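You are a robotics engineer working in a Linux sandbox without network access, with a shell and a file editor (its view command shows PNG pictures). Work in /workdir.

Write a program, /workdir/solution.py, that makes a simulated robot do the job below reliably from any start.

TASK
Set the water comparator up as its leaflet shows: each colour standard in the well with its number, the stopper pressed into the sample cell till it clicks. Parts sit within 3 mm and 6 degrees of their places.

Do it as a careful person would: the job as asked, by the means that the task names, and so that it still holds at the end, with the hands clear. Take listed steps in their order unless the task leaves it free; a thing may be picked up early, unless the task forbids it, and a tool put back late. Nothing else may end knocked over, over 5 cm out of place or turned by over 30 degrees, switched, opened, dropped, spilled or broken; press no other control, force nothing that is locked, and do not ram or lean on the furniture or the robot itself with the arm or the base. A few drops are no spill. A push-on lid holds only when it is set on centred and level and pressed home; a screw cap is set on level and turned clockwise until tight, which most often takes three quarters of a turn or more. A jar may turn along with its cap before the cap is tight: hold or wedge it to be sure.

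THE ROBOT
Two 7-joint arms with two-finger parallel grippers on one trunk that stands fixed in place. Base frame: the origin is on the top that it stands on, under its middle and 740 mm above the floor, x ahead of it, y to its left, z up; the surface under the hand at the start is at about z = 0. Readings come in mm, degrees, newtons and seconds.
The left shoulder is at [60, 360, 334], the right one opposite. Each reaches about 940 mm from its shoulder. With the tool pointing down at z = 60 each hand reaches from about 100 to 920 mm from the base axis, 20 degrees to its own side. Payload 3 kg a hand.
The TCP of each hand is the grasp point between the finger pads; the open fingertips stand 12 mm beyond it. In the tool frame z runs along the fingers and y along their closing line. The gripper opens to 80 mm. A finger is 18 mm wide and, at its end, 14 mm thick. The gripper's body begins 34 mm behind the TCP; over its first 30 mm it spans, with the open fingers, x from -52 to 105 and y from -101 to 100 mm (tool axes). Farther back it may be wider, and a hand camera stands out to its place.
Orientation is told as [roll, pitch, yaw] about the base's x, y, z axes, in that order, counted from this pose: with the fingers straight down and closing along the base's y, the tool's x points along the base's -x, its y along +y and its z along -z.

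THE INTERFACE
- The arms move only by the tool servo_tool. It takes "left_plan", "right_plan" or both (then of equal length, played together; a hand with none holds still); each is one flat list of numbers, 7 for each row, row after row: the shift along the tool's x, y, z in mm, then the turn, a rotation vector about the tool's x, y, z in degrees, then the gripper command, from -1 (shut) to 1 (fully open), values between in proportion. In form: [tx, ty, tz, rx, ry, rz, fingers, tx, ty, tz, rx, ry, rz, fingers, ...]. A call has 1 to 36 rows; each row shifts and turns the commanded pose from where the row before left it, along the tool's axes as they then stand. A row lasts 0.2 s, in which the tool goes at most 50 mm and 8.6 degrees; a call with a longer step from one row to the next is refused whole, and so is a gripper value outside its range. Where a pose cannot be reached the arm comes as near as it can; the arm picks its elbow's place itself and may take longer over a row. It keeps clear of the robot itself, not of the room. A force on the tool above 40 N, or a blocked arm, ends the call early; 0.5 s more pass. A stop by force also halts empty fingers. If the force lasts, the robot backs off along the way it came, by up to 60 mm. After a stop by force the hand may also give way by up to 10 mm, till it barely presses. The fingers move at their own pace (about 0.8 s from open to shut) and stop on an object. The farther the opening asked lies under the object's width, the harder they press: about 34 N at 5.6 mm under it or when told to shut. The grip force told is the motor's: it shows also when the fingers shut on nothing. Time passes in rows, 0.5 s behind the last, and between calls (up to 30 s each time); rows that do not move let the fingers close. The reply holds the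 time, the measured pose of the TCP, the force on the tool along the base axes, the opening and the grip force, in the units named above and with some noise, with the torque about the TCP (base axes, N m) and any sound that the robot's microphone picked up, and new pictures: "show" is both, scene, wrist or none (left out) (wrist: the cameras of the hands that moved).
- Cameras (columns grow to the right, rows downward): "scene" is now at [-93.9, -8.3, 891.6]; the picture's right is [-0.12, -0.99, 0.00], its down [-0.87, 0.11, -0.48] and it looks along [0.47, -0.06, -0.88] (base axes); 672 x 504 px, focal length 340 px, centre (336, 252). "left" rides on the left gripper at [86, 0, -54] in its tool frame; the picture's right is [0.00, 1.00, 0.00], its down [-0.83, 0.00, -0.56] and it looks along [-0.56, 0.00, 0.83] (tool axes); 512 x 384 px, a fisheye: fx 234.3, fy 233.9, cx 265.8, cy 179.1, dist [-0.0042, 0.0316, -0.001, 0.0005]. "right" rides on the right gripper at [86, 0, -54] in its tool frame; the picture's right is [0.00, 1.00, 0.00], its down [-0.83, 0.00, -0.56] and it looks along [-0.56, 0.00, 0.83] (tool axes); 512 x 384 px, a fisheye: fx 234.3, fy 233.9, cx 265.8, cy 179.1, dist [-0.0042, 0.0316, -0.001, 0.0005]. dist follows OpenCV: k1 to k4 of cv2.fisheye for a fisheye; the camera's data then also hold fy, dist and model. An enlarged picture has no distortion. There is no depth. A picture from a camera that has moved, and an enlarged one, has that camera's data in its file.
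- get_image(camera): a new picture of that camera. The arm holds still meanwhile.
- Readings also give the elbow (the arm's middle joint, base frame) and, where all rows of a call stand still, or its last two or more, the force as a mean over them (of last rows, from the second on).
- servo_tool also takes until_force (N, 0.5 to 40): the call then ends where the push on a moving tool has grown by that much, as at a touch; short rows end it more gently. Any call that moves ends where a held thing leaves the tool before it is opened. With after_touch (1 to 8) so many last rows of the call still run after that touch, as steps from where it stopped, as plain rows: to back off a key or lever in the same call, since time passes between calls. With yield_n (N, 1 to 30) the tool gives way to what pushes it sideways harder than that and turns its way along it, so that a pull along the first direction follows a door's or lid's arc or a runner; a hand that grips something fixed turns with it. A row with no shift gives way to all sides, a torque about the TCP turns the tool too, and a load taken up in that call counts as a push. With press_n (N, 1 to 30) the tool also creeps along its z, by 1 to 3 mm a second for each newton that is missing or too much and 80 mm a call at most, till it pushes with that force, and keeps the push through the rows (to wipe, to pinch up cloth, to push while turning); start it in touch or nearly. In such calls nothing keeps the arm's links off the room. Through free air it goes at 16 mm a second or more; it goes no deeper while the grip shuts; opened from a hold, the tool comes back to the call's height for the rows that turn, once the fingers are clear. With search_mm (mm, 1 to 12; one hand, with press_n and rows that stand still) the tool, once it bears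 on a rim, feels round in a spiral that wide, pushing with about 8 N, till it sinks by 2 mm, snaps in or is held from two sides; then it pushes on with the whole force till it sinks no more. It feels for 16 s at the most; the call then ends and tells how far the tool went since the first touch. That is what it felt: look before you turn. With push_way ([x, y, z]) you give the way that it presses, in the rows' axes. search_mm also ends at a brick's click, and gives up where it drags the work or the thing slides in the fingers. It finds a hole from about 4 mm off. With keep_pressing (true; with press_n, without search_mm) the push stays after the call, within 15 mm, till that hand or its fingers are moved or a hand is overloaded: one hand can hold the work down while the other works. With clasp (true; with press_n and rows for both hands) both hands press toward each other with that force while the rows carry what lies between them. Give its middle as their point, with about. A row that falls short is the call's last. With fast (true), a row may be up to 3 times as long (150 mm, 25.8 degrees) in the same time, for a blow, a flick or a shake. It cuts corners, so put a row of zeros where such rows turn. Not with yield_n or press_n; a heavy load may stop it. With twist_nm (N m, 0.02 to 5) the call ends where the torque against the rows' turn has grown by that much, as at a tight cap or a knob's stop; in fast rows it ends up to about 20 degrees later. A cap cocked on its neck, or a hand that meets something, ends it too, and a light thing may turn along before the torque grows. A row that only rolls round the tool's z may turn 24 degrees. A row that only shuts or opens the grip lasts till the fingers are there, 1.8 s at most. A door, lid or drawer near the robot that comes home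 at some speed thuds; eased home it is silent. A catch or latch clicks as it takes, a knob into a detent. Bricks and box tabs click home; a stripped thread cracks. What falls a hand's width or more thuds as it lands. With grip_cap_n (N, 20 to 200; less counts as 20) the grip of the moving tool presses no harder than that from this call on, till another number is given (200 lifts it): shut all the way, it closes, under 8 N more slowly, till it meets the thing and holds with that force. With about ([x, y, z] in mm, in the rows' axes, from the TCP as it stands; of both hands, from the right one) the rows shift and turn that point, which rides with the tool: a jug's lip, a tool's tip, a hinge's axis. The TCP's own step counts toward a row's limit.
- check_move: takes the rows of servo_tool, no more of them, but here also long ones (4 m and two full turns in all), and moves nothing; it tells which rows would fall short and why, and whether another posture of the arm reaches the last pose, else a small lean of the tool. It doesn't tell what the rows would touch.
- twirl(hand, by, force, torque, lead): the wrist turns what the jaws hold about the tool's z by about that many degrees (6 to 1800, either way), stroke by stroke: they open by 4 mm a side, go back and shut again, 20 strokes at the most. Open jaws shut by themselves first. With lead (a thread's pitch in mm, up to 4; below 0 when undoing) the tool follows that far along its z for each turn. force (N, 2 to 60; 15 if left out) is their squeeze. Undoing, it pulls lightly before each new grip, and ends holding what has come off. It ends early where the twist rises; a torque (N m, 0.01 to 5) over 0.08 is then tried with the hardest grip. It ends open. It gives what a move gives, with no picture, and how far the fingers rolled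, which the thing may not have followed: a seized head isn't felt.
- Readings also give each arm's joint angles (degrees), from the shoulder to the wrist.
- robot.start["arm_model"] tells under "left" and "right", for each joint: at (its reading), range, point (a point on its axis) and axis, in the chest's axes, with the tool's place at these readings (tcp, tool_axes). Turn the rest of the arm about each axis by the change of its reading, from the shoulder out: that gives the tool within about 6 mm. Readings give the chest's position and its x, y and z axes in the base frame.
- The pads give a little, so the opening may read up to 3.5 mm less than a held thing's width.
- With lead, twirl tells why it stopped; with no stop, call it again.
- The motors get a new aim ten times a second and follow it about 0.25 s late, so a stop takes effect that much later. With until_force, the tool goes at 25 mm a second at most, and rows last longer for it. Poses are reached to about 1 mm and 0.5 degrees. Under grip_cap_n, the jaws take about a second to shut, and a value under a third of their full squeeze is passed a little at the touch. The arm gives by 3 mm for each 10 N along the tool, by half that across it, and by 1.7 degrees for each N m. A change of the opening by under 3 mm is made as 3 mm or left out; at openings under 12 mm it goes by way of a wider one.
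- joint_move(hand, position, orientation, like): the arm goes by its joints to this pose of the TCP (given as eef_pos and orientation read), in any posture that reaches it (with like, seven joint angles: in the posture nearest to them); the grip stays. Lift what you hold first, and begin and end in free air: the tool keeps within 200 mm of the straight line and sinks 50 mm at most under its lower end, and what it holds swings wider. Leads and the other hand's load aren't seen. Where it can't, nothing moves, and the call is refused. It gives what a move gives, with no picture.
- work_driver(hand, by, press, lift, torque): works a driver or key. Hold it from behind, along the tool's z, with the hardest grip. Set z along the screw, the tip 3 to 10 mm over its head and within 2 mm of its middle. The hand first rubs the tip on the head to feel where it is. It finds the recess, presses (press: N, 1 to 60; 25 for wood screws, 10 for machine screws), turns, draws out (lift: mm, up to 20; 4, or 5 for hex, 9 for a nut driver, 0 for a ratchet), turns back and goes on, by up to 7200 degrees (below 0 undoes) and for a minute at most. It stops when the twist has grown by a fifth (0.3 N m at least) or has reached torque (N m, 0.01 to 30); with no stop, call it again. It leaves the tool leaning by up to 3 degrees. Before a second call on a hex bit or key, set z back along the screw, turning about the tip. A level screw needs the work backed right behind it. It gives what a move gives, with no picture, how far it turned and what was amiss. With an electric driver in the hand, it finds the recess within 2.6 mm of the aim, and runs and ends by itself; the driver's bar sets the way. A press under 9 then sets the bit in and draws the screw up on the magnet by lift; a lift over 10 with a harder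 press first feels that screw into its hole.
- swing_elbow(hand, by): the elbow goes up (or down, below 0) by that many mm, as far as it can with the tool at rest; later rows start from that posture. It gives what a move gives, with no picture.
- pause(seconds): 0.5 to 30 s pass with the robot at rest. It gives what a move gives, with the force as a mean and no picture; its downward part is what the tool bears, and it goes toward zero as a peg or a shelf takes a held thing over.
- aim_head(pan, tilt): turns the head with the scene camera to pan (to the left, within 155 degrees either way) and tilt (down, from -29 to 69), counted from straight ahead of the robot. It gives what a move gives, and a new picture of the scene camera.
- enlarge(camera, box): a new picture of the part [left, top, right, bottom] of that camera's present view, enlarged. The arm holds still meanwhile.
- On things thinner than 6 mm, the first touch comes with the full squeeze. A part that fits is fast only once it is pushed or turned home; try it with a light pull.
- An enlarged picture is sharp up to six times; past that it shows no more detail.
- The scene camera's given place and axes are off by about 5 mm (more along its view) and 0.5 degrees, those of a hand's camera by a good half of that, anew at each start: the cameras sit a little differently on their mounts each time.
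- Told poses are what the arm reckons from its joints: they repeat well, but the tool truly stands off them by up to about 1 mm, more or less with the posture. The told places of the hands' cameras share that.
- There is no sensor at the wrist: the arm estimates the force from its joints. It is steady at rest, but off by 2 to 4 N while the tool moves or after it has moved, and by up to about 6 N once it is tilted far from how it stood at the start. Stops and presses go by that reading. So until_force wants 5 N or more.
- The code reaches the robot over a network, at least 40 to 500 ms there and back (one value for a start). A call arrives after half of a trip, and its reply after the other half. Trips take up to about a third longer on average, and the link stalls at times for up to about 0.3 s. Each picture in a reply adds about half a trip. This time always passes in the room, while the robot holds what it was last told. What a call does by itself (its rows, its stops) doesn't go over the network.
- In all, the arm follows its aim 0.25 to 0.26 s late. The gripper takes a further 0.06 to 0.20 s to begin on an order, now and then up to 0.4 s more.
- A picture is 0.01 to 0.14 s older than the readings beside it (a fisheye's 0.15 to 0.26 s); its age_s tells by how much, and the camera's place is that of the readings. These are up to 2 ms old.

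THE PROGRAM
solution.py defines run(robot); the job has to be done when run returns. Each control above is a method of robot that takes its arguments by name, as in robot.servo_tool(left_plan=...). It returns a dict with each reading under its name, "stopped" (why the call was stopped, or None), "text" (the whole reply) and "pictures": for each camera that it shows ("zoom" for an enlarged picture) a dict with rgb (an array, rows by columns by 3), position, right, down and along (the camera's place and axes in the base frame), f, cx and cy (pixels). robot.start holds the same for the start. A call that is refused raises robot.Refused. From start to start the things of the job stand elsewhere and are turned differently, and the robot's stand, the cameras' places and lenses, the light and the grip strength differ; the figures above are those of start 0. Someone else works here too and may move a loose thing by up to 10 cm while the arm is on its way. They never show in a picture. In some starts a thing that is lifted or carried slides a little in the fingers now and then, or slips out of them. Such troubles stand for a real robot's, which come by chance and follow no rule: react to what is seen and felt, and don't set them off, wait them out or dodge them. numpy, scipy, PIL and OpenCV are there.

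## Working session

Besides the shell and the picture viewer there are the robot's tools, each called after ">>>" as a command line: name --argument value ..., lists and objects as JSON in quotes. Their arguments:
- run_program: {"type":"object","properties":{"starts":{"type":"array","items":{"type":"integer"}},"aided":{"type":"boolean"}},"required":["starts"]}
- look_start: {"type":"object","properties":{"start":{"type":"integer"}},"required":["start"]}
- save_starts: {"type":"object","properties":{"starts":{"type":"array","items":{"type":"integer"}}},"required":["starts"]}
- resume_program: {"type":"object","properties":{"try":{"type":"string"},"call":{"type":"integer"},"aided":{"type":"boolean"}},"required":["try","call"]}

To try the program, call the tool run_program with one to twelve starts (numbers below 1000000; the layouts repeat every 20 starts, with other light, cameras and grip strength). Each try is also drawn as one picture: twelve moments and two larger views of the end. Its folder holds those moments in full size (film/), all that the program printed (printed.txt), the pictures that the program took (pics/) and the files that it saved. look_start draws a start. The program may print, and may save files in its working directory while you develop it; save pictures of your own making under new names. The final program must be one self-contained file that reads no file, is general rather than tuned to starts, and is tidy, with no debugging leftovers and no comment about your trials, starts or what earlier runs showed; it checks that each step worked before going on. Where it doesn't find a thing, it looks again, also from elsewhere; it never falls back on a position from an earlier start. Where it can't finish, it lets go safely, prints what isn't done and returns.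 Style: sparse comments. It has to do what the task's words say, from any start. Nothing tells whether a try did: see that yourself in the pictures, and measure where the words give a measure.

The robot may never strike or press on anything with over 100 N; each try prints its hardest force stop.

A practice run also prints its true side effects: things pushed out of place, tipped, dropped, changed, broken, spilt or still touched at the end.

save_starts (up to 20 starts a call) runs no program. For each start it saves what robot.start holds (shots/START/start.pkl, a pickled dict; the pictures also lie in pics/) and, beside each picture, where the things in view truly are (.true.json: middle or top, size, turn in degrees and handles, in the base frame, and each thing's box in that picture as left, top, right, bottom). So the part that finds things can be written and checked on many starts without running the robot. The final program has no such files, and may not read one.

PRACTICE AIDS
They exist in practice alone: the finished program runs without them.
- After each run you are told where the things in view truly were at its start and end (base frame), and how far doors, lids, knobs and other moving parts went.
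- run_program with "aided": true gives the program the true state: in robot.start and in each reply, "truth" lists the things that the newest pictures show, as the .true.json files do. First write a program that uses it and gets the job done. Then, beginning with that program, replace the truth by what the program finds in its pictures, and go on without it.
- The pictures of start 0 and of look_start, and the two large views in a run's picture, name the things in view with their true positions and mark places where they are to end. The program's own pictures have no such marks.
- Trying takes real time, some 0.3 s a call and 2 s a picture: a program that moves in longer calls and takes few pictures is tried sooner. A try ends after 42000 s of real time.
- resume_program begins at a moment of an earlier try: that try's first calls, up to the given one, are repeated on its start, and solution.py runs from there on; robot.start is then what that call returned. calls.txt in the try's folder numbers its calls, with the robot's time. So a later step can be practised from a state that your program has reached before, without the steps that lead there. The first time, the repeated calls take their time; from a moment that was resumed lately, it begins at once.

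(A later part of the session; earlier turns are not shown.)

```bash
cd /workdir; cat dev/p1_core.py dev/p2a_view.py
```

```text
"""Sets up the water comparator in the leaflet's order: cell, stopper, six standards, screen."""
from dataclasses import dataclass
from functools import lru_cache
from itertools import islice

import cv2
import numpy as np
from scipy.optimize import least_squares
from scipy.spatial.transform import Rotation

norm = np.linalg.norm
inv = np.linalg.inv
UP = np.array([0.0, 0.0, 1.0])
DOWN = np.diag([-1.0, 1.0, -1.0])

BOARD_TOP, RACK_TOP, BLOCK_TOP = 12.0, 36.0, 52.0
WELL_DEPTH = 28.0
SLOT_X = 40.5
CAMERA = np.array([86.0, 0.0, -54.0])
HOVER = 45.0
PARK = 135.0
WHITE, BOARD_BLUE = (None, 0, 0), (208, 25, 0.2)


class Trouble(Exception):
    """A step did not work out."""


@dataclass(frozen=True)
class Part:
    """A part's frame lies in the middle of its foot, with z along its height.

    seat is that point in the block's frame (mouth of the sample well, x to the slot).
    colour is a hue, how far it may stray, and the saturation that it has at least.
    """
    name: str
    radius: float
    height: float
    grip_height: float
    seat: tuple
    colour: tuple = WHITE
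    length: float = 0.0


CELL = Part('sample cell', 12.0, 62.0, 53.0, (0, 0, -WELL_DEPTH))
STOPPER = Part('stopper', 12.0, 19.0, 20.5, (0, 0, 26.0), (3, 12, 0.35))
STANDARDS = tuple(
    Part(f'{name} standard', 8.0, 74.0, 68.0, (0, y, -WELL_DEPTH), colour)
    for name, y, colour in (('orange', 116, (22, 11, 0.45)), ('yellow', 79, (48, 14, 0.45)),
                            ('green', 42, (115, 32, 0.28)), ('teal', -42, (176, 17, 0.3)),
                            ('blue', -79, (229, 14, 0.35)), ('purple', -116, (280, 30, 0.22))))
SCREEN = Part('opal screen', 2.0, 70.0, 67.0, (SLOT_X, 0, -WELL_DEPTH), length=200.0)
PARTS = (CELL, STOPPER, *STANDARDS, SCREEN)
SEEN = {part: 0.7 if part is CELL else 0.55 for part in PARTS}


# ---------------------------------------------------------------- geometry

def unit(v):
    return v / (norm(v, axis=-1, keepdims=True) + 1e-12)


def wrap(degrees):
    return (degrees + 180) % 360 - 180


def turn(yaw=0.0, pitch=0.0, roll=0.0):
    return Rotation.from_euler('xyz', [roll, pitch, yaw], degrees=True).as_matrix()


def frame(place=(0, 0, 0), axes=np.eye(3)):
    pose = np.eye(4)
    pose[:3, :3], pose[:3, 3] = axes, place
    return pose


def tool_frame(place, yaw=0.0, pitch=0.0, roll=0.0):
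    return frame(place, turn(yaw, pitch, roll) @ DOWN)


def axis_frame(foot, axis, side):
    side = unit(side - axis * (side @ axis))
    return frame(foot, np.column_stack([np.cross(side, axis), side, axis]))


def shifted(pose, by):
    return frame(pose[:3, 3] + by, pose[:3, :3])


def spun(pose, degrees):
    return frame(pose[:3, 3], turn(degrees) @ pose[:3, :3])


def gap(a, b):
    return norm(a[:3, 3] - b[:3, 3])


def carried(pose, points):
    return np.asarray(points, float) @ pose[:3, :3].T + pose[:3, 3]


def heading(pose):
    return np.degrees(np.arctan2(-pose[0, 1], pose[1, 1]))


def lean(pose):
    return np.degrees(np.arccos(np.clip(pose[2, 2], -1, 1)))


def angle_between(a, b):
    return np.degrees(Rotation.from_matrix(a[:3, :3].T @ b[:3, :3]).magnitude())


def middle(part, pose):
    return carried(pose, (0, 0, part.height / 2))


def alike(a, b, within):
    return gap(a, b) < within and a[:3, 2] @ b[:3, 2] > 0.98


def follow(part, before, after):
    """The shift and turn on the bench that take a part from one pose to the other."""
    yaw = 0.0
    if part.length or 15 < lean(before) < 165:
        a, b = (pose[:2, 0 if part.length else 2] @ (1, 1j) for pose in (before, after))
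        yaw = (np.degrees(np.angle(b / a)) + 90) % 180 - 90
    return frame(middle(part, after), turn(yaw)) @ frame(-middle(part, before))


def grid(low, high, step):
    """Points of the plane z = 0, laid out as a picture."""
    x, y = (np.arange(a, b + step / 2, step) for a, b in zip(low, high))
    return np.stack(np.meshgrid(x, y, [0.0], indexing='ij'), -1)[:, :, 0]


def box_skin(low, high, step):
    spans = [np.linspace(a, b, int(np.ceil((b - a) / step)) + 1) for a, b in zip(low, high)]
    points = np.stack(np.meshgrid(*spans), -1).reshape(-1, 3)
    return points[(np.isclose(points, low) | np.isclose(points, high)).any(1)]


@lru_cache(None)
def hand_skin(opening):
    """Points on the hand, in the tool's frame."""
    w = opening / 2
    shank = box_skin((-10, w + 6, -34), (10, w + 14, -5), 4)
    shank[:, 1] += np.interp(shank[:, 2], (-23, -5), (13, 0))
    finger = np.vstack([box_skin((-9, w, -6), (9, w + 14, 12), 4), shank])
    body = [((-15, -98, -44), (15, 98, -34), 7), ((-22, -102, -70), (22, 102, -44), 9),
            ((-30, -102, -112), (30, 102, -70), 14), ((-52, -17, -82), (-28, 17, -44), 7),
            ((72, -15, -82), (108, 15, -46), 7), ((25, -8, -105), (75, 8, -68), 9),
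            ((-46, -60, -180), (46, 60, -112), 18), ((-60, -60, -280), (60, 60, -180), 24)]
    return np.vstack([finger, finger * (1, -1, 1)] + [box_skin(*b) for b in body])


@lru_cache(None)
def part_skin(part):
    if part.length:
        half = part.length / 2
        return box_skin((-half, -part.radius, 0), (half, part.radius, part.height), 7)
    a, z = np.meshgrid(np.linspace(0, 2 * np.pi, 13)[1:], np.linspace(0, part.height, 11))
    return np.stack([part.radius * np.cos(a), part.radius * np.sin(a), z], -1).reshape(-1, 3)


def box(pose, low, high):
    back, mid, half = inv(pose), np.add(low, high) / 2, np.subtract(high, low) / 2

    def distance(points):
        d = np.abs(carried(back, points) - mid) - half
        return norm(np.maximum(d, 0), axis=1) + np.minimum(d.max(1), 0)
    return distance


def rod(pose, radius, height):
    back = inv(pose)

    def distance(points):
        p = carried(back, points)
        side = np.hypot(p[:, 0], p[:, 1]) - radius
        end = np.abs(p[:, 2] - height / 2) - height / 2
        return np.hypot(np.maximum(side, 0), np.maximum(end, 0)) + np.minimum(np.maximum(side, end), 0)
    return distance


def solid(part, pose):
    if part.length:
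        half = part.length / 2
        return box(pose, (-half, -part.radius, 0), (half, part.radius, part.height))
    return rod(pose, part.radius, part.height)


def clearance(points, solids):
    return min(float(distance(points).min()) for distance in solids)


def unhidden(eye, points, solids):
    steps = np.concatenate([np.arange(1, 40, 2.5), np.arange(40, 130, 3)])
    rays = points[:, None] + unit(eye - points)[:, None] * steps[:, None]
    free = np.ones(len(points), bool)
    for distance in solids:
        free &= distance(rays.reshape(-1, 3)).reshape(len(points), -1).min(1) > -0.5
    return free


class Bench:
    """Where things were last seen. The board's frame lies in the middle of its underside."""

    def __init__(self):
        self.board = self.block = self.leaflet = None
        self.parts = {}

    def seat(self, part):
        return self.block @ frame(part.seat, turn(90 if part.length else 0))

    def seated(self, part):
        return part in self.parts and alike(self.parts[part], self.seat(part), 6)

    def sockets(self, part):
        """The poses in which a part can stand in a holder or a hole."""
        if part is SCREEN:
            caught = [self.seat(part) @ frame((-2 * end, 0, WELL_DEPTH / 2), turn(0, 8 * end)) for end in (1, -1)]
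            return [self.board @ frame((95, -200, BOARD_TOP), turn(90)), self.seat(part), *caught]
        if part not in STANDARDS:
            return [self.seat(part)]
        holes = [self.board @ frame((x, y, BOARD_TOP)) for x in (-55, 20) for y in (199, 247, 295)]
        return holes + [self.seat(standard) for standard in STANDARDS]

    def ground(self):
        return [lambda points: points[:, 2], box(self.board, (-130, -350, 0), (130, 350, BOARD_TOP))]

    def fixtures(self):
        solids = [box(self.block, (-34, -137, -40), (54, 137, 0)),
                  box(self.board, (-75, 175, 0), (40, 319, RACK_TOP)),
                  box(self.leaflet, (0, -215, 0), (150, 215, 308))]
        return solids + [box(self.board, (84, y - 12, 0), (106, y + 12, 28)) for y in (-140, -260)]

    def obstacles(self, but=()):
        return self.fixtures() + [solid(p, pose) for p, pose in self.parts.items() if p not in but]

    def blinds(self, part):
        """What can hide a part."""
        return self.ground() + self.obstacles(but=(part, CELL))

    def exposed(self, part, pose, eye):
        """The share of a part's upper half that can be seen from there."""
        points = carried(pose, part_skin(part))
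        return unhidden(eye, points[points[:, 2] >= np.median(points[:, 2])], self.blinds(part)).mean()

    def around(self, place, reach, step=3):
        centre = carried(inv(self.board), place)[:2]
        return self.places(centre - reach, centre + reach, step)

    def places(self, low, high, step):
        """A grid over a stretch of the board's frame, on whatever carries a thing there."""
        points = carried(self.board, grid(low, high, step).reshape(-1, 3))
        points[:, 2] = self.floor(points)
        return points

    def underside(self, part, pose):
        return carried(pose, part_skin(part))[:, 2].min()

    def levels(self, part, pose):
        """The pose on each level that may carry a part which is seen about there."""
        if any(alike(pose, socket, 6) for socket in self.sockets(part)):
            return [pose]
        heights = np.unique(self.floor(middle(part, pose) + grid((-10, -10), (10, 10), 10).reshape(-1, 3)))
        return [shifted(pose, (height - self.underside(part, pose)) * UP) for height in heights]

    def carries(self, part, pose):
        """Whether a part could rest like this: on something, and not in it."""
        core = carried(pose, (part_skin(part) - (0, 0, part.height / 2)) * 0.6 + (0, 0, part.height / 2))
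        under = self.floor(core).max()
        return abs(under - self.underside(part, pose)) < 4

    def floor(self, points):
        """The height of whatever carries a thing at these places."""
        points = np.atleast_2d(points)
        height = np.zeros(len(points))
        for pose, low, high, top in ((self.board, (-130, -350), (130, 350), BOARD_TOP),
                                     (self.board, (-75, 175), (40, 319), RACK_TOP),
                                     (self.block, (-32, -135), (52, 135), BLOCK_TOP)):
            p = carried(inv(pose), points)[:, :2]
            height[((p > low) & (p < high)).all(1)] = top
        return height


# ---------------------------------------------------------------- arms

class Link:
    """The robot's controls, with the newest readings and what was heard."""

    def __init__(self, robot):
        self.robot, self.now, self.sounds = robot, robot.start, []

    def __call__(self, control, **arguments):
        try:
            reply = getattr(self.robot, control)(**arguments)
        except self.robot.Refused as refusal:
            raise Trouble(f'{control} was refused: {refusal}') from refusal
        if 'left_eef_pos' in reply:
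            self.now = reply
        self.sounds += [line for line in reply['text'].splitlines() if line.startswith('heard')]
        return reply


class Arm:
    def __init__(self, link, side):
        self.link, self.side = link, side
        self.sign = 1 if side == 'left' else -1
        start = link.robot.start
        model = start['arm_model'][side]
        chest = frame(start['chest position'], np.array(start['chest axes']).T)
        self.zero = np.radians(model['at'])
        self.limits = np.array(model['range'])
        self.pivots = carried(chest, model['point'])
        self.axes = unit(np.array(model['axis']) @ chest[:3, :3].T)
        self.home = chest @ frame(model['tcp'], Rotation.from_matrix(np.array(model['tool_axes']).T).as_matrix())
        self.shoulder = self.pivots[0]
        self.fingers = 1.0
        self.load = None

    def read(self, name):
        return self.link.now[f'{self.side}_{name}']

    @property
    def pose(self):
        roll, pitch, yaw = self.read('orientation')
        return tool_frame(self.read('eef_pos'), yaw, pitch, roll)

    @property
    def opening(self):
        return self.read('grip_width')

    @property
    def parked(self):
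        return self.bearing(self.pose[:3, 3]) * self.sign > PARK - 5 and self.pose[2, 3] > 330

    def bearing(self, place):
        d = np.asarray(place) - self.shoulder
        return np.degrees(np.arctan2(d[..., 1], d[..., 0]))

    def angles(self, pose):
        """Yaw, pitch and roll, with the yaw unwrapped into the last joint's range."""
        roll, pitch, yaw = Rotation.from_matrix(pose[:3, :3] @ DOWN).as_euler('xyz', degrees=True)
        mid = self.bearing(pose[:3, 3] - 200 * pose[:3, 2]) - 45 * self.sign
        return np.array([mid + wrap(yaw - mid), pitch, roll])

    def chain(self, q):
        rot, off = np.tile(np.eye(3), (len(q), 1, 1)), np.zeros((len(q), 3))
        pivots, axes = [], []
        for pivot, axis, angle in zip(self.pivots, self.axes, (q - self.zero).T):
            pivots.append(rot @ pivot + off)
            axes.append(rot @ axis)
            rot = rot @ Rotation.from_rotvec(np.outer(angle, axis)).as_matrix()
            off = pivots[-1] - rot @ pivot
        return rot @ self.home[:3, 3] + off, rot @ self.home[:3, :3], np.stack(pivots, 1), np.stack(axes, 1)

    def postures(self, poses):
        """Elbow-up joint angles for these tool poses, whether they reach, and the joints' places."""
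        poses = np.asarray(poses)
        bearing = self.bearing(poses[:, :3, 3] - 200 * poses[:, :3, 2])
        yaw = np.array([self.angles(pose)[0] for pose in poses])
        q = np.tile([0.0, 0, 0, 120, 0, 60, 0], (len(poses), 1))
        q[:, 0], q[:, 6] = -self.sign * bearing, self.sign * (yaw - bearing)
        q, free = np.radians(q), [0, 1, 3, 4, 5, 6]
        for _ in range(25):
            place, rot, pivots, axes = self.chain(q)
            twist = Rotation.from_matrix(poses[:, :3, :3] @ rot.transpose(0, 2, 1)).as_rotvec()
            miss = np.hstack([(poses[:, :3, 3] - place) / 300, twist])
            rates = np.concatenate([np.cross(axes, place[:, None] - pivots) / 300, axes], 2)[:, free]
            step = np.linalg.solve(rates @ rates.transpose(0, 2, 1) + 0.002 * np.eye(6), rates @ miss[..., None])
            q[:, free] += np.clip(step[..., 0], -0.4, 0.4)
        return np.degrees(q), norm(miss, axis=1) < 0.005, pivots

    def strain(self, poses, room):
        """0 for tool poses that the arm takes easily, more near its limits, inf beyond them."""
        q, reached, pivots = self.postures(poses)
        spare = np.minimum(q - self.limits[:, 0], self.limits[:, 1] - q)
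        spare[:, 3] = np.minimum(spare[:, 3], q[:, 3] - 34)
        spare[:, 4] = 130 - np.abs(q[:, 4])
        from_other = norm((pivots[:, 4:] - self.shoulder * (1, -1, 1))[..., :2], axis=2).min(1)
        spare = np.column_stack([spare, (from_other - 180) / 3])
        cost = (np.maximum(0, 1 - spare / 22) ** 2).sum(1) * 8
        from_room = np.min([distance(pivots[:, 4]) for distance in room], 0)
        return np.where(reached & (spare.min(1) > 5) & (from_room > 85), cost, np.inf)

    def body(self):
        foot = frame((*self.shoulder[:2], 0))
        return [rod(foot, 105, 200), rod(shifted(foot, 200 * UP), 120, 220)]

    def skin(self):
        points = hand_skin(round(max(self.opening, 40 * (self.fingers + 1))))
        if self.load is None:
            return points
        return np.vstack([points, carried(self.load.hold, part_skin(self.load.part))])

    def line(self, start, end, step, swing=7.0):
        """Poses from start to end, eased at both ends and bowed away from the shoulder."""
        a, b = self.angles(start), self.angles(end)
        p, q = start[:3, 3], end[:3, 3]
        t = np.linspace(0, 1, 50)[:, None]
        places, angles = p + t * (q - p), a + t * (b - a)
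        out = (places - self.shoulder) * (1, 1, 0)
        reach = norm(out, axis=1, keepdims=True)
        places += unit(out) * np.maximum(0, np.minimum(380, reach[0] + t * (reach[-1] - reach[0])) - reach)
        effort = np.maximum(norm(np.diff(places, axis=0), axis=1) / step, norm(b - a) / 49 / swing)
        effort = np.concatenate([[0], np.cumsum(effort)])
        if effort[-1] < 1:
            return [end]
        pace = np.cumsum([0.4] + [1] * int(np.ceil(effort[-1])) + [0.4])
        marks = pace / pace[-1] * effort[-1]
        samples = np.column_stack([np.interp(marks, effort, c) for c in np.hstack([places, angles]).T])
        return [tool_frame(s[:3], *s[3:]) for s in samples]

    def rows(self, poses):
        rows, last = [], self.pose
        for pose in poses:
            step = inv(last) @ pose
            spin = Rotation.from_matrix(step[:3, :3]).as_rotvec(degrees=True)
            rows += [float(v) for v in (*step[:3, 3], *spin, self.fingers)]
            last = pose
        return rows

    def play(self, poses, show='none', **options):
        """Runs through the poses and gives the last reply. Only a guarded move may end at a touch."""
        while True:
            batch, poses = poses[:36], poses[36:]
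            reply = self.link('servo_tool', **{f'{self.side}_plan': self.rows(batch)},
                              show='none' if poses else show, **options)
            if self.load and self.opening < max(self.load.width - 5, 1.5):
                part, self.load = self.load.part, None
                raise Trouble(f'the {part.name} slipped out of the fingers')
            if reply['stopped'] and not options:
                raise Trouble(f'the {self.side} arm was stopped')
            if reply['stopped']:
                return reply
            if not options and (gap(self.pose, batch[-1]) > 14 or angle_between(self.pose, batch[-1]) > 5):
                raise Trouble(f'the {self.side} arm fell short')
            if not poses:
                return reply

    def move(self, *ends, step=35.0, rest=0, **options):
        poses, last = [], self.pose
        for end in ends:
            poses += self.line(last, end, step)
            last = end
        return self.play(poses + [last] * rest, **options)

    def feel(self, stages, force):
        """Goes straight down by each (distance, step) until something resists. Tells whether it did."""
        drops = np.cumsum(np.concatenate([np.full(int(np.ceil(d / step)), d / np.ceil(d / step))
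                                          for d, step in stages if d > 0]))
        return bool(self.play([shifted(self.pose, -d * UP) for d in drops], until_force=force)['stopped'])

    def grip(self, opening):
        self.fingers = opening / 40 - 1
        return self.play([self.pose])

    def lift_elbow(self):
        if abs(self.read('joint angles')[2]) > 25:
            self.link('swing_elbow', hand=self.side, by=150)

    def reaches(self, *ends):
        poses = [pose for a, b in zip((self.pose, *ends), ends) for pose in self.line(a, b, 400, 60)[1:] or [b]]
        return 'fall short' not in self.link('check_move', **{f'{self.side}_plan': self.rows(poses[:36])})['text']


# ---------------------------------------------------------------- pictures

def told_pose(picture):
    axes = np.column_stack([picture[k] for k in ('right', 'down', 'along')])
    return frame(picture['position'], Rotation.from_matrix(axes).as_matrix())


class View:
    """A picture with its camera, which stands at the told pose unless a better one is given."""

    def __init__(self, picture, pose=None):
        self.rgb = picture['rgb']
        self.pose = told_pose(picture) if pose is None else pose
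        self.focal = np.array([picture['f'], picture.get('fy', picture['f'])])
        self.centre = np.array([picture['cx'], picture['cy']]) - 0.5
        self.dist = picture.get('dist')
        self.size = np.array(self.rgb.shape[1::-1])
        self.layers = {}

    @property
    def eye(self):
        return self.pose[:3, 3]

    def bend(self, angle):
        return angle * np.polyval([*self.dist[::-1], 1], angle * angle)

    def pixels(self, points):
        p = (points - self.eye) @ self.pose[:3, :3]
        if self.dist is None:
            flat = p[..., :2] / np.maximum(p[..., 2:], 1e-3)
        else:
            off = norm(p[..., :2], axis=-1, keepdims=True) + 1e-9
            flat = p[..., :2] / off * self.bend(np.minimum(np.arctan2(off, p[..., 2:]), 1.5))
        return flat * self.focal + self.centre

    def rays(self, pixels):
        flat = (np.asarray(pixels, float) - self.centre) / self.focal
        if self.dist is not None:
            off, angles = norm(flat, axis=-1, keepdims=True) + 1e-9, np.linspace(0, 1.5, 300)
            flat = flat / off * np.tan(np.interp(off, self.bend(angles), angles))
        return unit(np.concatenate([flat, np.ones_like(flat[..., :1])], -1)) @ self.pose[:3, :3].T

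    def on_level(self, pixels, height):
        rays = self.rays(pixels)
        return self.eye + rays * (height - self.eye[2]) / np.minimum(rays[..., 2:], -0.05)

    def shows(self, points, border=3):
        uv = self.pixels(points)
        return ((uv > border) & (uv < self.size - 1 - border)).all(-1)

    def scale(self, place):
        """Pixels to the millimetre at a place."""
        return self.focal[0] / norm(place - self.eye)

    def layer(self, key, make):
        if key not in self.layers:
            self.layers[key] = make()
        return self.layers[key]

    def sample(self, image, uv):
        flat = np.clip(uv, -9, 4000).astype(np.float32).reshape(-1, uv.shape[-2], 2)
        parts = [cv2.remap(image, flat[i:i + 30000], None, cv2.INTER_LINEAR) for i in range(0, len(flat), 30000)]
        return np.concatenate(parts).reshape(uv.shape[:-1] + image.shape[2:])

    def slopes(self, blur):
        def make():
            if blur > 1:
                return cv2.GaussianBlur(self.slopes(1), (0, 0), np.sqrt(blur * blur - 1)) * blur
            soft = cv2.GaussianBlur(self.rgb.astype(np.float32), (0, 0), 0.8)
            du, dv = (cv2.Scharr(soft, -1, *order) / 10 for order in ((1, 0), (0, 1)))
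            return np.dstack([(du * du).mean(2), (du * dv).mean(2), (dv * dv).mean(2)])
        return self.layer(('slopes', blur), make)

    def edges(self, points, tangents, blur, contrast=15.0):
        """How well the picture shows an edge along the tangent at each point, from -1 to 1."""
        uv = self.pixels(points)
        u, v = np.moveaxis(unit(self.pixels(points + 0.3 * tangents) - uv), -1, 0)
        uu, mixed, vv = np.moveaxis(self.sample(self.slopes(blur), uv), -1, 0)
        along = np.maximum(u * u * uu + 2 * u * v * mixed + v * v * vv, 0)
        step = np.sqrt(np.maximum(uu + vv - along, 0)) - np.sqrt(along)
        return step / (np.abs(step) + contrast)

    def tint(self, points, colour):
        """How well the picture has this colour at each point, from 0 to 1."""
        hue, width, depth = colour

        def make():
            soft = cv2.GaussianBlur(self.rgb.astype(np.float32), (0, 0), 1)
            shade, rich, bright = cv2.split(cv2.cvtColor(soft, cv2.COLOR_RGB2HSV))
            if hue is None:
                return np.clip((0.3 - rich) / 0.12, 0, 1) * np.clip((bright - 50) / 30, 0, 1)
            near = np.exp(-(wrap(shade - hue) / width) ** 4)
            return near * np.clip((rich / depth - 0.7) * 2, 0, 1) * np.clip((bright - 20) / 25, 0, 1)
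        return self.sample(self.layer(colour, make), self.pixels(points))


def top_view(views, low, high, step):
    """Pictures from one eye, later ones over earlier ones, as one that looks straight down."""
    points, eye = grid(low, high, step), views[0].eye
    rgb = np.zeros(points.shape, np.float32)
    for view in views:
        uv = view.pixels(points)
        share = np.clip(np.minimum(uv, view.size - 1 - uv).min(-1, keepdims=True) / 12, 0, 1)
        rgb += share * (view.sample(view.rgb, uv) - rgb)
    cy, cx = (eye[:2] - low) / step + 0.5
    return View(dict(rgb=rgb, f=eye[2] / step, cx=cx, cy=cy), frame(eye, turn(90, 0, 180)))


def climb(score, spread, blurs, rounds=7, count=160):
    """Finds the offsets that score best, by sampling ever closer round the best ones so far."""
    random = np.random.default_rng(0)
    spread = np.asarray(spread, float)
    mean, shape = np.zeros(len(spread)), np.eye(len(spread))
    for blur in blurs:
        for _ in range(rounds):
            tries = mean + random.standard_normal((count, len(spread))) @ np.linalg.cholesky(shape).T
            tries[0] = mean
            best = tries[np.argsort(-score(tries * spread, blur))[:count // 6]]
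            steps = best - mean
            shape = 0.25 * shape + 0.75 * steps.T @ steps / len(best) + 1e-9 * np.eye(len(spread))
            mean = best.mean(0)
        shape *= 2.5
    return mean * spread, float(score(mean[None] * spread, blurs[-1])[0])


def nudged(pose, offsets, pivot=(0, 0, 0)):
    """The pose shifted and turned about pivot, in its own axes, by each row of six offsets."""
    steps = np.tile(np.eye(4), (len(offsets), 1, 1))
    steps[:, :3, :3] = Rotation.from_rotvec(offsets[:, 3:], degrees=True).as_matrix()
    steps[:, :3, 3] = offsets[:, :3] + pivot - steps[:, :3, :3] @ np.asarray(pivot, float)
    return pose @ steps


def strokes(lines, step):
    """Points and tangents along straight lines."""
    points, tangents = [], []
    for a, b in np.asarray(lines, float):
        count = max(1, int(norm(b - a) / step))
        points.append(a + np.outer((np.arange(count) + 0.5) / count, b - a))
        tangents.append(np.tile(unit(b - a), (count, 1)))
    return np.vstack(points), np.vstack(tangents)


def placed(poses, points, tangents):
    """Points and tangents, given in a thing's frame, for each of its poses."""
    axes = poses[:, :3, :3].transpose(0, 2, 1)
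    return points @ axes + poses[:, None, :3, 3], tangents @ axes
```

```bash
cd /workdir; cat dev/p2b_see.py dev/p3_plan.py
```

```text
# ---------------------------------------------------------------- fixtures

# Each label on the block: the middle of its ink, half its width and the ink's area.
LABELS = np.array([(-22.7, 116.1, 4, 45), (-22.9, 79.15, 4, 45), (-21.6, 41.9, 4, 32), (-23.85, 0.4, 17, 111),
                   (-22.8, -42.0, 4, 48), (-22.7, -79.1, 4, 46), (-22.95, -116.5, 8, 76)])


def find_board(view):
    """The blue board with the dark block and the pale rack on it, roughly, or None."""
    x, y = np.moveaxis(grid((-160, -380), (160, 380), 5)[..., :2], -1, 0)
    board = (abs(x) < 130) & (abs(y) < 350)
    covered = ((abs(x + 30) < 44) & (abs(y) < 137)) | ((abs(x + 15) < 58) & (abs(y - 250) < 72))
    model = (board & ~covered).astype(np.float32)
    best, found = 0.45 * model.size * model.var(), None
    for yaw in range(-45, 46, 3):
        pose = frame((380, 0, 0), turn(yaw))
        blue = view.tint(carried(pose, grid((-460, -780), (460, 780), 5) + BOARD_TOP * UP), BOARD_BLUE)
        _, fit, _, (v, u) = cv2.minMaxLoc(cv2.matchTemplate(blue, model, cv2.TM_CCOEFF))
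        if fit > best:
            best, found = fit, pose @ frame((5 * u - 300, 5 * v - 400, 0))
    return found


def fit_panel(view, guess, corners, spread, blurs):
    """Slides and turns a rectangle on the table till its edges lie on edges of the picture."""
    points, tangents = strokes(list(zip(corners, np.roll(corners, 1, 0))), 10)
    level = frame(guess[:3, 3])

    def poses(offsets):
        return nudged(level, offsets @ np.eye(6)[[0, 1, 5]]) @ inv(level) @ guess
    offset, fit = climb(lambda o, blur: view.edges(*placed(poses(o), points, tangents), blur).mean(1),
                        spread, blurs, count=400)
    return poses(offset[None])[0], fit


def fit_board(view, guess):
    corners = [(x, y, BOARD_TOP) for x, y in ((-130, -350), (-130, 350), (130, 350), (130, -350))]
    return fit_panel(view, guess, corners, (5, 6, 1.5), (5, 2, 1))[0]


def fit_slot(view, block):
    """The block's pose, set right across the slot by the long edges of its top."""
    corners = [(-32, -135, 0), (-32, 135, 0), (51.3, 135, 0), (51.3, -135, 0)]
    pose = fit_panel(view, block, corners, (1.2, 1.2, 0.5), (2, 1))[0]
    return pose @ frame((0, carried(inv(pose), block[:3, 3])[1], 0))


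def fit_leaflet(view, board):
    """The leaflet leans behind the board; its frame lies in the middle of its lower edge."""
    corners = [(0, -210, 0), (0, 210, 0), (0, 210, 303), (0, -210, 303)]
    fits = [fit_panel(view, board @ frame((170, y, 0), turn(0, 29)), corners, (20, 30, 4), (3, 1.5, 1))
            for y in (-120, -60, 0, 60, 120)]
    pose, fit = max(fits, key=lambda f: f[1])
    return pose if fit > 0.3 else None


def ink(view, points, step):
    """How far the picture at these points stands out as thin and light on dark."""
    grey = view.sample(view.layer('grey', lambda: view.rgb.astype(np.float32).mean(2)), view.pixels(points))
    size = int(7 / step) | 1
    ground = cv2.morphologyEx(grey, cv2.MORPH_OPEN, np.ones((size, size)))
    return (grey - ground) / (ground + 15)


def read_labels(view, block):
    """The labels that are in plain sight near their places: their numbers and pixels."""
    numbers, pixels = [], []
    for number, (x, y, half, area) in enumerate(LABELS):
        at = np.array([x, y, 0.0])
        for _ in range(2):
            patch = carried(block, at + grid((-7, -half - 4), (7, half + 4), 1 / 3))
            grey = view.sample(view.rgb, view.pixels(patch)).astype(float).mean(2)
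            rim = np.concatenate([grey[0], grey[-1], grey[:, 0], grey[:, -1]])
            ground = np.median(rim)
            peak = np.percentile(grey, 97) - ground + 1e-6
            weight = np.clip((grey - ground) / peak - 0.2, 0, 0.5) + 1e-9
            centre = np.average(patch, (0, 1), np.broadcast_to(weight[..., None], patch.shape))
            at = carried(inv(block), centre)
        if (view.shows(patch).all() and peak > 0.5 * ground + 8 and rim.max() - ground < 0.45 * peak
                and 0.7 < weight.sum() / 4.5 / area < 1.6):
            numbers.append(number)
            pixels.append(view.pixels(centre))
    return numbers, np.array(pixels)


def match_labels(view, guess, reach, yaws):
    """The block's pose near the guess at which the row of labels fits best."""
    plane = grid((-32, -128), (-14, 128), 1)
    model = np.any([(np.abs(plane[..., :2] - (x, y)) < (3 if half > 10 else 5, half)).all(-1)
                    for x, y, half, _ in LABELS], 0)
    best, found = -1, guess
    for yaw in yaws:
        pose = guess @ frame(axes=turn(yaw))
        points = carried(pose, grid((-32 - reach, -128 - reach), (-14 + reach, 128 + reach), 1))
        seen = cv2.GaussianBlur(np.clip(ink(view, points, 1), 0, 1), (0, 0), 1.5)
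        _, fit, _, (v, u) = cv2.minMaxLoc(cv2.matchTemplate(seen, model.astype(np.float32), cv2.TM_CCOEFF))
        if fit > best:
            best, found = fit, pose @ frame((u - reach, v - reach, 0))
    return found


def fit_block(view, guess, reach=14, yaws=(-3, -1.5, 0, 1.5, 3)):
    """The block's pose as this camera sees it, or None."""
    block = match_labels(view, guess, reach, yaws)
    for _ in range(2):
        numbers, pixels = read_labels(view, block)
        if len(numbers) < 3:
            return None
        marks = LABELS[numbers, :3] * (1, 1, 0)

        def misses(p, start=block):
            pose = start @ frame(p[:3], turn(p[3]))
            off = (view.pixels(carried(pose, marks)) - pixels) / view.scale(pose[:3, 3])
            return np.append(off, (pose[2, 3] - guess[2, 3]) * 0.05)
        fit = least_squares(misses, np.zeros(4), loss='soft_l1', f_scale=0.3)
        block = block @ frame(fit.x[:3], turn(fit.x[3]))
    return block if np.median(np.abs(fit.fun)) < 0.5 else None


def fit_pads(view, tool, opening):
    """The camera's pose on the hand, from where it sees the finger pads, and how well they match."""
    rim = np.array([[(8.7, 9.2, -4), (8.7, 9.2, 9)], [(8.7, 0, 10), (8.7, 8, 10)], [(-8.7, 0, -4.6), (-8.7, 0, 2)],
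                    [(-8.7, 0.5, -4.6), (-8.7, 7.5, -4.6)], [(8, 8, -4.6), (-8, 8, -4.6)]])
    face = np.array([(x, y, z) for x, z in ((8.7, 7), (8.7, 2), (8.7, -3), (0, -4.6), (-5, -4.6)) for y in (1, 6)])
    rim, face = (np.vstack([(p + (0, opening / 2, 0)) * (1, side, 1) for side in (1, -1)]) for p in (rim, face))
    points, tangents = strokes(rim, 1.0)
    grey = cv2.GaussianBlur(view.rgb.astype(np.float32).mean(2), (0, 0), 1.5)
    light = grey / (grey + np.percentile(grey[view.size[1] // 2:], 60))

    def score(offsets, blur):
        poses = nudged(tool, np.hstack([-offsets, 0 * offsets]))
        dark = 1 - view.sample(light, view.pixels(placed(poses, face, face)[0])).mean(1)
        return view.edges(*placed(poses, points, tangents), blur, 40).mean(1) + dark * (blur - 0.6) / 2
    offset, _ = climb(score, (3.5, 3, 3.5), (4, 2, 1), count=300)
    tool = tool @ frame(-offset)
    return inv(tool) @ view.pose, view.edges(*placed(tool[None], points, tangents), 1).mean()


# ---------------------------------------------------------------- parts

ALWAYS, FROM_ABOVE, FROM_BELOW = (-2, 2), (0.1, 2), (-2, -0.1)


def arc(height, radius, start, end):
    a = np.radians(np.linspace(start, end, max(3, int(radius * (end - start) / 130)) + 1))
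    points = np.column_stack([radius * np.cos(a), radius * np.sin(a), np.full_like(a, height)])
    return list(zip(points, points[1:]))


def flanks(low, high, radius):
    return [[(0, y, low), (0, y, high)] for y in (-radius, radius)]


@lru_cache(None)
def outline(part):
    """Edges of a part whose x faces the camera: points, tangents and the sines of the elevations that show them."""
    if part is SCREEN:
        top, foot = ([(2, y, z) for y in (-100, 100)] for z in (70, 0))
        groups = [([top, foot], ALWAYS), (np.array([top]) * (-1, 1, 1), FROM_ABOVE)]
        groups += [(list(zip(top, foot)), ALWAYS)] * 2 + [([[(2, y, 70), (-2, y, 70)] for y in (-100, 100)], ALWAYS)] * 6
    elif part is CELL:
        groups = [(flanks(0, 62, 12) + arc(62, 12, -90, 90) + arc(0, 12, -90, 90) + arc(42, 12.2, -80, 80)
                   + arc(44.5, 12.2, -80, 80) + arc(3.5, 8.7, -80, 80), ALWAYS),
                  (arc(62, 12, 90, 270) + arc(62, 9.2, 0, 360) + arc(3.5, 8.7, 100, 260), FROM_ABOVE),
                  (arc(0, 12, 90, 270), FROM_BELOW)]
    elif part is STOPPER:
        groups = [(flanks(8, 18, 12.2) + arc(8, 12, -90, 90) + arc(19, 11.5, -90, 90), ALWAYS),
                  (arc(18.7, 11.6, 90, 270), FROM_ABOVE), (arc(0, 9, -50, 50), (-2, 0.9)),
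                  (flanks(0, 8, 9.3), (-0.7, 0.5)), (arc(0, 9, 90, 270), FROM_BELOW), (arc(8, 12, 90, 270), (-2, -0.9))]
    else:
        groups = [(flanks(0, 73, 8) + [line for z in (0, 50, 61, 73.5) for line in arc(z, 8, -80, 80)], ALWAYS),
                  (arc(73.6, 7.6, 90, 270) * 2, FROM_ABOVE), (arc(0, 8, 90, 270), FROM_BELOW)]
    drawn = [(*strokes(lines, 4 if part is SCREEN else 2.5), shown) for lines, shown in groups]
    return (np.vstack([d[0] for d in drawn]), np.vstack([d[1] for d in drawn]),
            np.vstack([np.tile(d[2], (len(d[0]), 1)) for d in drawn]))


@lru_cache(None)
def paint(part):
    """Points on and beside a part whose x faces the camera, and whether each should show its colour."""
    if part is SCREEN:
        inside = [(2, y, z) for y in range(-90, 91, 20) for z in (8, 35, 62)]
        beside = [(2, y, z) for y in (-105, 105) for z in (5, 20, 35, 50)]
    elif part is STOPPER:
        inside = [(r * c, r * s, z) for z, r in ((2, 9), (10, 11), (17, 11), (19, 5))
                  for c, s in ((0.7, -0.7), (1, 0), (0.7, 0.7))]
        beside = [(0, y, z) for y in (-15, 15) for z in (4, 10, 16)]
    else:
        inside = [(6.5, y, z) for y in (-4.5, 4.5) for z in (4, 13, 22, 30, 38, 46, 64, 67, 70, 73)]
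        beside = [(0, y, z) for y in (-11, 11) for z in (10, 30, 45, 68)] + [(7.5, y, z) for y in (-3, 3) for z in (53, 58)]
    return np.array(inside + beside, float), np.arange(len(inside + beside)) < len(inside)


def facing(part, poses, eye):
    """The poses turned about the part's axis, as far as that leaves it the same, so that x faces the eye."""
    feet, axes = poses[:, :3, 3], poses[:, :3, 2]
    side = unit(np.cross(axes, eye - feet))
    if part.length:
        side = poses[:, :3, 0] * np.where((side * poses[:, :3, 0]).sum(1, keepdims=True) < 0, -1, 1)
    turned = poses.copy()
    turned[:, :3, 0], turned[:, :3, 1] = np.cross(side, axes), side
    return turned


def scorer(view, part, guess=None, solids=(), every=1):
    """A function that tells how well the picture shows the part at each of some poses, up to about 1."""
    points, tangents, shown = (a[::every] for a in outline(part))
    spots, inside = paint(part)
    seen, lit = np.ones(len(points)), np.ones(len(spots))
    if guess is not None:
        pose = facing(part, guess[None], view.eye)[0]
        seen, lit = (view.shows(p) & unhidden(view.eye, p, solids) for p in (carried(pose, points), carried(pose, spots)))

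    def share(values, weights, least):
        return (values * weights).sum(-1) / np.maximum(weights.sum(-1), least)

    def score(poses, blur):
        poses = facing(part, poses, view.eye)
        lead = poses if guess is None else guess[None]
        rise = (unit(view.eye - lead[:, :3, 3] - lead[:, :3, 2] * part.height / 2) * lead[:, :3, 2]).sum(1)[:, None]
        edges = view.edges(*placed(poses, points, tangents), blur, 8 if part is CELL else 15)
        fit = share(edges, seen * ((rise > shown[:, 0]) & (rise < shown[:, 1])), 0.4 * len(points))
        if part is CELL:
            return fit * 1.5
        tint = view.tint(placed(poses, spots, spots)[0], part.colour)
        coloured = share(tint, lit * inside, 0.4 * inside.sum())
        return fit * (0.5 + 0.5 * coloured) + 0.5 * coloured - 0.3 * share(tint, lit * ~inside, 1)
    return score


def fit_part(views, part, guess, ways, solids=(), pivot=None, stiffness=0.0):
    """The best pose near the guess and its score. Each way is a likely shift and turn, in base axes."""
    scores = [scorer(view, part, guess, solids) for view in views]
    pivot = frame(middle(part, guess) if pivot is None else pivot)
    ways = np.asarray(ways, float)
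    loose = norm(ways[:, :3], axis=1).max() * max(view.scale(pivot[:3, 3]) for view in views)

    def poses(amounts):
        return nudged(pivot, amounts @ ways) @ inv(pivot) @ guess

    def score(amounts, blur):
        return np.mean([s(poses(amounts), blur) for s in scores], 0) - stiffness * (amounts ** 2).sum(1)
    blurs = [blur for blur in (6, 3.5) if blur < loose / 1.5] + [2, 1]
    amounts, fit = climb(score, np.ones(len(ways)), blurs, rounds=len(ways) + 2, count=60 * len(ways))
    return poses(amounts[None])[0], fit


def on_floor(part, pose, reach):
    """The ways in which a part that rests like this can be off."""
    ways = np.diag([reach, reach, 0, 0, 0, 0])[:2]
    if part.length or 45 < lean(pose) < 135:
        ways = np.vstack([ways, [0, 0, 0, 0, 0, reach * (0.4 if part.length else 3 if part is STOPPER else 1.5)]])
    return ways


def postures(part):
    """The poses in which a part can rest with its middle over the origin."""
    half = frame((0, 0, -part.height / 2))
    if part.length:
        flat = frame(part.radius * UP, turn(0, 0, 90)) @ half
        return [frame(axes=turn(yaw)) @ pose for yaw in range(0, 180, 5) for pose in (flat, frame())]
    lying = [frame(part.radius * UP, turn(yaw, 90)) @ half for yaw in range(0, 360, 30 if part is STOPPER else 12)]
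    return [frame()] + lying + [frame(part.height * UP, turn(0, 180))] * (part is STOPPER)


def candidates(view, part, places, count):
    """The likeliest resting poses of a part over these places, no two of them alike."""
    score, blur = scorer(view, part, every=3), np.clip(round(2 * view.scale(places.mean(0))), 2, 4)
    found = []
    for rest in postures(part):
        core = places + middle(part, rest)
        if part is CELL:
            energy = view.sample(view.slopes(4 * blur), view.pixels(core))
            worth = energy[:, 0] + energy[:, 2] > 60
        else:
            worth = view.tint(places + carried(rest, (0, 0, 0.45 * part.height)), part.colour) > 0.2
        if worth.any():
            poses = np.tile(rest, (worth.sum(), 1, 1))
            poses[:, :3, 3] += places[worth]
            fits = np.concatenate([score(poses[i:i + 4000], blur) for i in range(0, len(poses), 4000)])
            found += [(fits[i], poses[i]) for i in np.argsort(-fits)[:40]]
    kept = []
    for _, pose in sorted(found, key=lambda f: -f[0]):
        if all(norm(middle(part, pose) - middle(part, k)) > 12 or pose[:3, 2] @ k[:3, 2] < 0.6 for k in kept):
            kept.append(pose)
            if len(kept) == count:
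                break
    return kept


# ---------------------------------------------------------------- planning

@dataclass
class Plan:
    """hold is the part's pose in the hand, target its pose when it is let go."""
    arm: Arm
    part: Part
    pick: np.ndarray
    width: float
    opening: float
    hold: np.ndarray
    target: np.ndarray

    @property
    def place(self):
        return self.target @ inv(self.hold)

    @property
    def far_end(self):
        """The end of a long part's x that the arm doesn't hide at the target: 1 or -1."""
        return np.sign(self.target[1, 0]) * -self.arm.sign


def grasps(part, pose):
    """Ways to take a part: (cost, tool pose, the part's frame turned to the jaws, width between them)."""
    axis, foot = pose[:3, 2], pose[:3, 3]
    bearing = np.degrees(np.arctan2(axis[1], axis[0]))
    if part.length:
        yaws, pitches = heading(pose) + np.array([0, 180]), (0,)
    elif abs(axis[2]) > 0.98:
        yaws, pitches = np.arange(-180, 180, 15), (0, -12, 12, -25, 25, 35, 45)
    else:
        yaws, pitches = bearing + np.array([0, 180]), (0, -10, -20, -27, 10, 20, 30, 37, 44)
    if axis[2] > 0.8:
        heights = [part.grip_height]
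    elif part is STOPPER:
        heights = [7.0 if axis[2] < -0.8 else 17.0]
    else:
        heights = [part.height - 12, part.height / 2, 12]
    for yaw in yaws:
        turned = axis_frame(foot, axis, turn(yaw)[:, 1])
        for pitch in pitches:
            for rank, height in enumerate(heights):
                cost = (pitch / 20) ** 2 + 0.6 * (pitch != 0) + 2 * rank
                yield cost, tool_frame(foot + height * axis, yaw, pitch), turned, 2 * part.radius
    if abs(axis[2]) < 0.2 and not part.length:
        turned = axis_frame(foot, axis, turn(bearing)[:, 1])
        for yaw in (bearing - 90, bearing + 90):
            yield 6.0, tool_frame(middle(part, pose), yaw), turned, part.height


class Planner:
    def __init__(self, arms, bench):
        self.arms, self.bench = arms, bench

    def robot_solids(self):
        return [s for arm in self.arms for s in arm.body()] + [rod(frame(), 75, 120), rod(frame(), 45, 900)]

    def room(self):
        return self.bench.ground() + self.bench.fixtures()

    def seats(self, part):
        """Targets, as (cost, pose), that seat a part; best with the hand's camera over the labels."""
        if part.length:
            return [(0, spun(self.bench.seat(part), yaw)) for yaw in (0, 180)]
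        return [((yaw / 45) ** 2, spun(self.bench.seat(part), yaw))
                for yaw in range(-180, 180, 15)]

    def spots(self, part, near, tilts):
        """Targets that leave a part on a free, even stretch of the bench, leaning by one of these angles."""
        places = self.bench.places((-190, -330), (110, 330), 10)
        room = np.min([d(places + 15 * UP) for d in self.bench.obstacles(but=(part,)) + self.robot_solids()], 0)
        even = [self.bench.floor(places + 30 * turn(yaw)[:, 0]) == places[:, 2] for yaw in range(0, 360, 45)]
        costs = norm(places - near, axis=1) / 120 + np.maximum(0, 70 - room) / 12 + 2 * (places[:, 2] < BOARD_TOP)
        costs[(room < 42) | ~np.all(even, 0)] = np.inf
        targets = []
        for _ in range(4):
            best = costs.argmin()
            if not np.isfinite(costs[best]):
                break
            for tilt in tilts:
                rest = frame(axes=turn(0, tilt)) @ frame((0, 0, -part.height / 2))
                rest[2, 3] += 3 - carried(rest, part_skin(part))[:, 2].min()
                cost = costs[best] + abs((tilt + 45) % 90 - 45) / 8
                targets += [(cost, frame(places[best], turn(yaw)) @ rest) for yaw in range(0, 360, 30)]
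            costs[norm(places - places[best], axis=1) < 110] = np.inf
        return targets

    def free(self, part, pose, opening, margin):
        """Whether the hand can come straight down to this pose."""
        skin = carried(pose, hand_skin(round(opening)))
        solids = self.bench.obstacles(but=(part,)) + self.robot_solids()
        return all(clearance(skin + rise * UP, solids) > margin for rise in (0, 15, 35, 60))

    def lowered(self, pose, opening):
        """The pose, raised so that the hand stays off what the part lies on; None if the pads miss it then."""
        skin = carried(pose, hand_skin(round(opening)))
        below = self.bench.floor(skin)
        below[below > pose[2, 3]] = BOARD_TOP
        rise = max(0.0, 1.5 + (below - skin[:, 2]).max())
        return shifted(pose, rise * UP) if rise < 9.5 else None

    def fits(self, part, place, width):
        skin = carried(place, hand_skin(round(min(width + 7, 80))))
        solids = self.bench.obstacles(but=(part, CELL) if part is STOPPER else (part,)) + self.robot_solids()
        return clearance(skin, solids) > 2 and clearance(skin, self.bench.ground()) > 1

    def options(self, arm, ways, targets, twist_cost):
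        """(cost, way's number, target's number) for all pairs that the arm reaches."""
        def strains(poses, rise):
            both = [shifted(pose, up * UP) for pose in poses for up in (0, rise)]
            return arm.strain(both, self.room()).reshape(-1, 2).max(1)

        pairs, places = [], {}
        ends = np.array([pose for _, pose in targets])
        for index, ((cost, pick, turned, _), strain) in enumerate(zip(ways, strains([w[1] for w in ways], 90))):
            if not np.isfinite(strain):
                continue
            hold = inv(pick) @ turned
            for number, place in enumerate(ends @ inv(hold)):
                if place[2, 2] < -0.3 and abs(place[2, 1]) < 0.3:
                    key = number, tuple(np.round(hold[:3, 2], 2))
                    places.setdefault(key, place)
                    twist = abs(wrap(heading(place) - heading(pick)))
                    extra = targets[number][0] + (place[2, 2] + 1) * 3 + twist * twist_cost
                    pairs.append((cost + strain + extra, key, index, number))
        strain = dict(zip(places, strains(places.values(), 80))) if places else {}
        return [(cost + strain[key], index, number) for cost, key, index, number in pairs if np.isfinite(strain[key])]

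    def plans(self, part, pose, targets):
        """Ways to take the part and bring it to one of the targets, the easiest first."""
        ways = list(grasps(part, pose))
        twist_cost = 0.5 if part.length or (part in STANDARDS and lean(pose) < 10) else 0.008
        options = sorted(((*option, arm) for arm in self.arms if targets
                          for option in self.options(arm, ways, targets, twist_cost)), key=lambda o: o[0])
        given = set()
        for slack, margin, sight, dearer in ((18, 6, 0.8, 8), (12, 3, 0.8, 12), (7, 1, 0.6, 1e3), (7, 1, 0.2, 1e3)):
            picks, places = {}, {}
            for cost, index, number, arm in options:
                _, pick, turned, width = ways[index]
                opening = min(width + slack, 80)
                if cost > options[0][0] + dearer:
                    break
                if index not in picks:
                    pick = self.lowered(pick, opening)
                    good = pick is not None and self.free(part, pick, opening, margin)
                    good = good and self.bench.exposed(part, pose, carried(pick, CAMERA) + HOVER * UP) > sight
                    picks[index] = pick if good else None
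                way = index, arm, *(targets[number][1][:2, 3] // 60), (heading(targets[number][1]) + 45) // 90
                if picks[index] is None or way in given:
                    continue
                plan = Plan(arm, part, picks[index], width, opening, inv(picks[index]) @ turned, targets[number][1])
                key = number, tuple(np.round(plan.hold[:3, 2:], 1).ravel())
                if key not in places:
                    places[key] = self.fits(part, plan.place, width)
                if places[key]:
                    given.add(way)
                    yield plan

    def moves(self, part, pose):
        """Plans that bring a part nearer to its seat: into it, else upright, else to where it can be stood up."""
        near, upright = middle(part, pose), (0, -14, 14, -26, 26) if part is STOPPER else (0,)
        if lean(pose) < 10:
            yield from islice(self.plans(part, pose, self.seats(part)), 8)
        if part.length:
            return
        yield from islice(self.plans(part, pose, self.spots(part, near, upright)), 20)
        for tilts in [(90, -90)] * bool(lean(pose) < 135) + [(112, -112)]:
            spots = sorted(self.spots(part, near, tilts), key=lambda spot: spot[0])
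            handy = (spot for spot in spots[::3]
                     if norm(middle(part, spot[1]) - near) > 40 and self.can_raise(part, spot[1], upright))
            yield from islice(self.plans(part, pose, list(islice(handy, 6))), 8)

    def can_raise(self, part, pose, tilts):
        axis = unit(pose[:3, 2] * (1, 1, 0))
        centre = middle(part, pose) * (1, 1, 0)
        centre[2] = self.bench.floor(centre)[0] + part.radius
        lying = axis_frame(centre - axis * part.height / 2, axis, np.cross(UP, axis))
        return next(self.plans(part, lying, self.spots(part, centre, tilts)), None) is not None

    def refuge(self, plan):
        """Where a held part can be put down: on a free spot, else where it came from."""
        part, held = plan.part, plan.arm.pose @ plan.hold
        if part.length:
            return min((spun(self.bench.sockets(part)[0], yaw) for yaw in (0, 180)), key=lambda t: angle_between(t, held))
        spots = self.spots(part, held[:3, 3], (0,) if lean(held) < 45 else (90, -90))
        for _, target in sorted(spots, key=lambda spot: spot[0] + angle_between(spot[1], held) / 20):
            place = target @ inv(plan.hold)
            if self.fits(part, place, plan.width) and np.isfinite(plan.arm.strain([place], self.room())[0]):
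                return target
        return plan.pick @ plan.hold

    def route(self, arm, goal):
        """Up, across as low as is safe, and down."""
        start, skin = arm.pose, arm.skin()[::2]
        solids = self.bench.obstacles(but=(arm.load.part,) if arm.load else ()) + self.bench.ground()
        for level in np.arange(min(start[2, 3], goal[2, 3]), 380, 10):
            ends = [shifted(pose, max(0, level - pose[2, 3]) * UP) for pose in (start, goal)]
            if all(clearance(carried(pose, skin), solids) > 12 for pose in [ends[0]] + arm.line(*ends, 15, 10)):
                return [pose for pose, end in zip(ends, (start, goal)) if pose[2, 3] > end[2, 3] + 0.5] + [goal]
        raise Trouble('there is no clear way for the hand')
```

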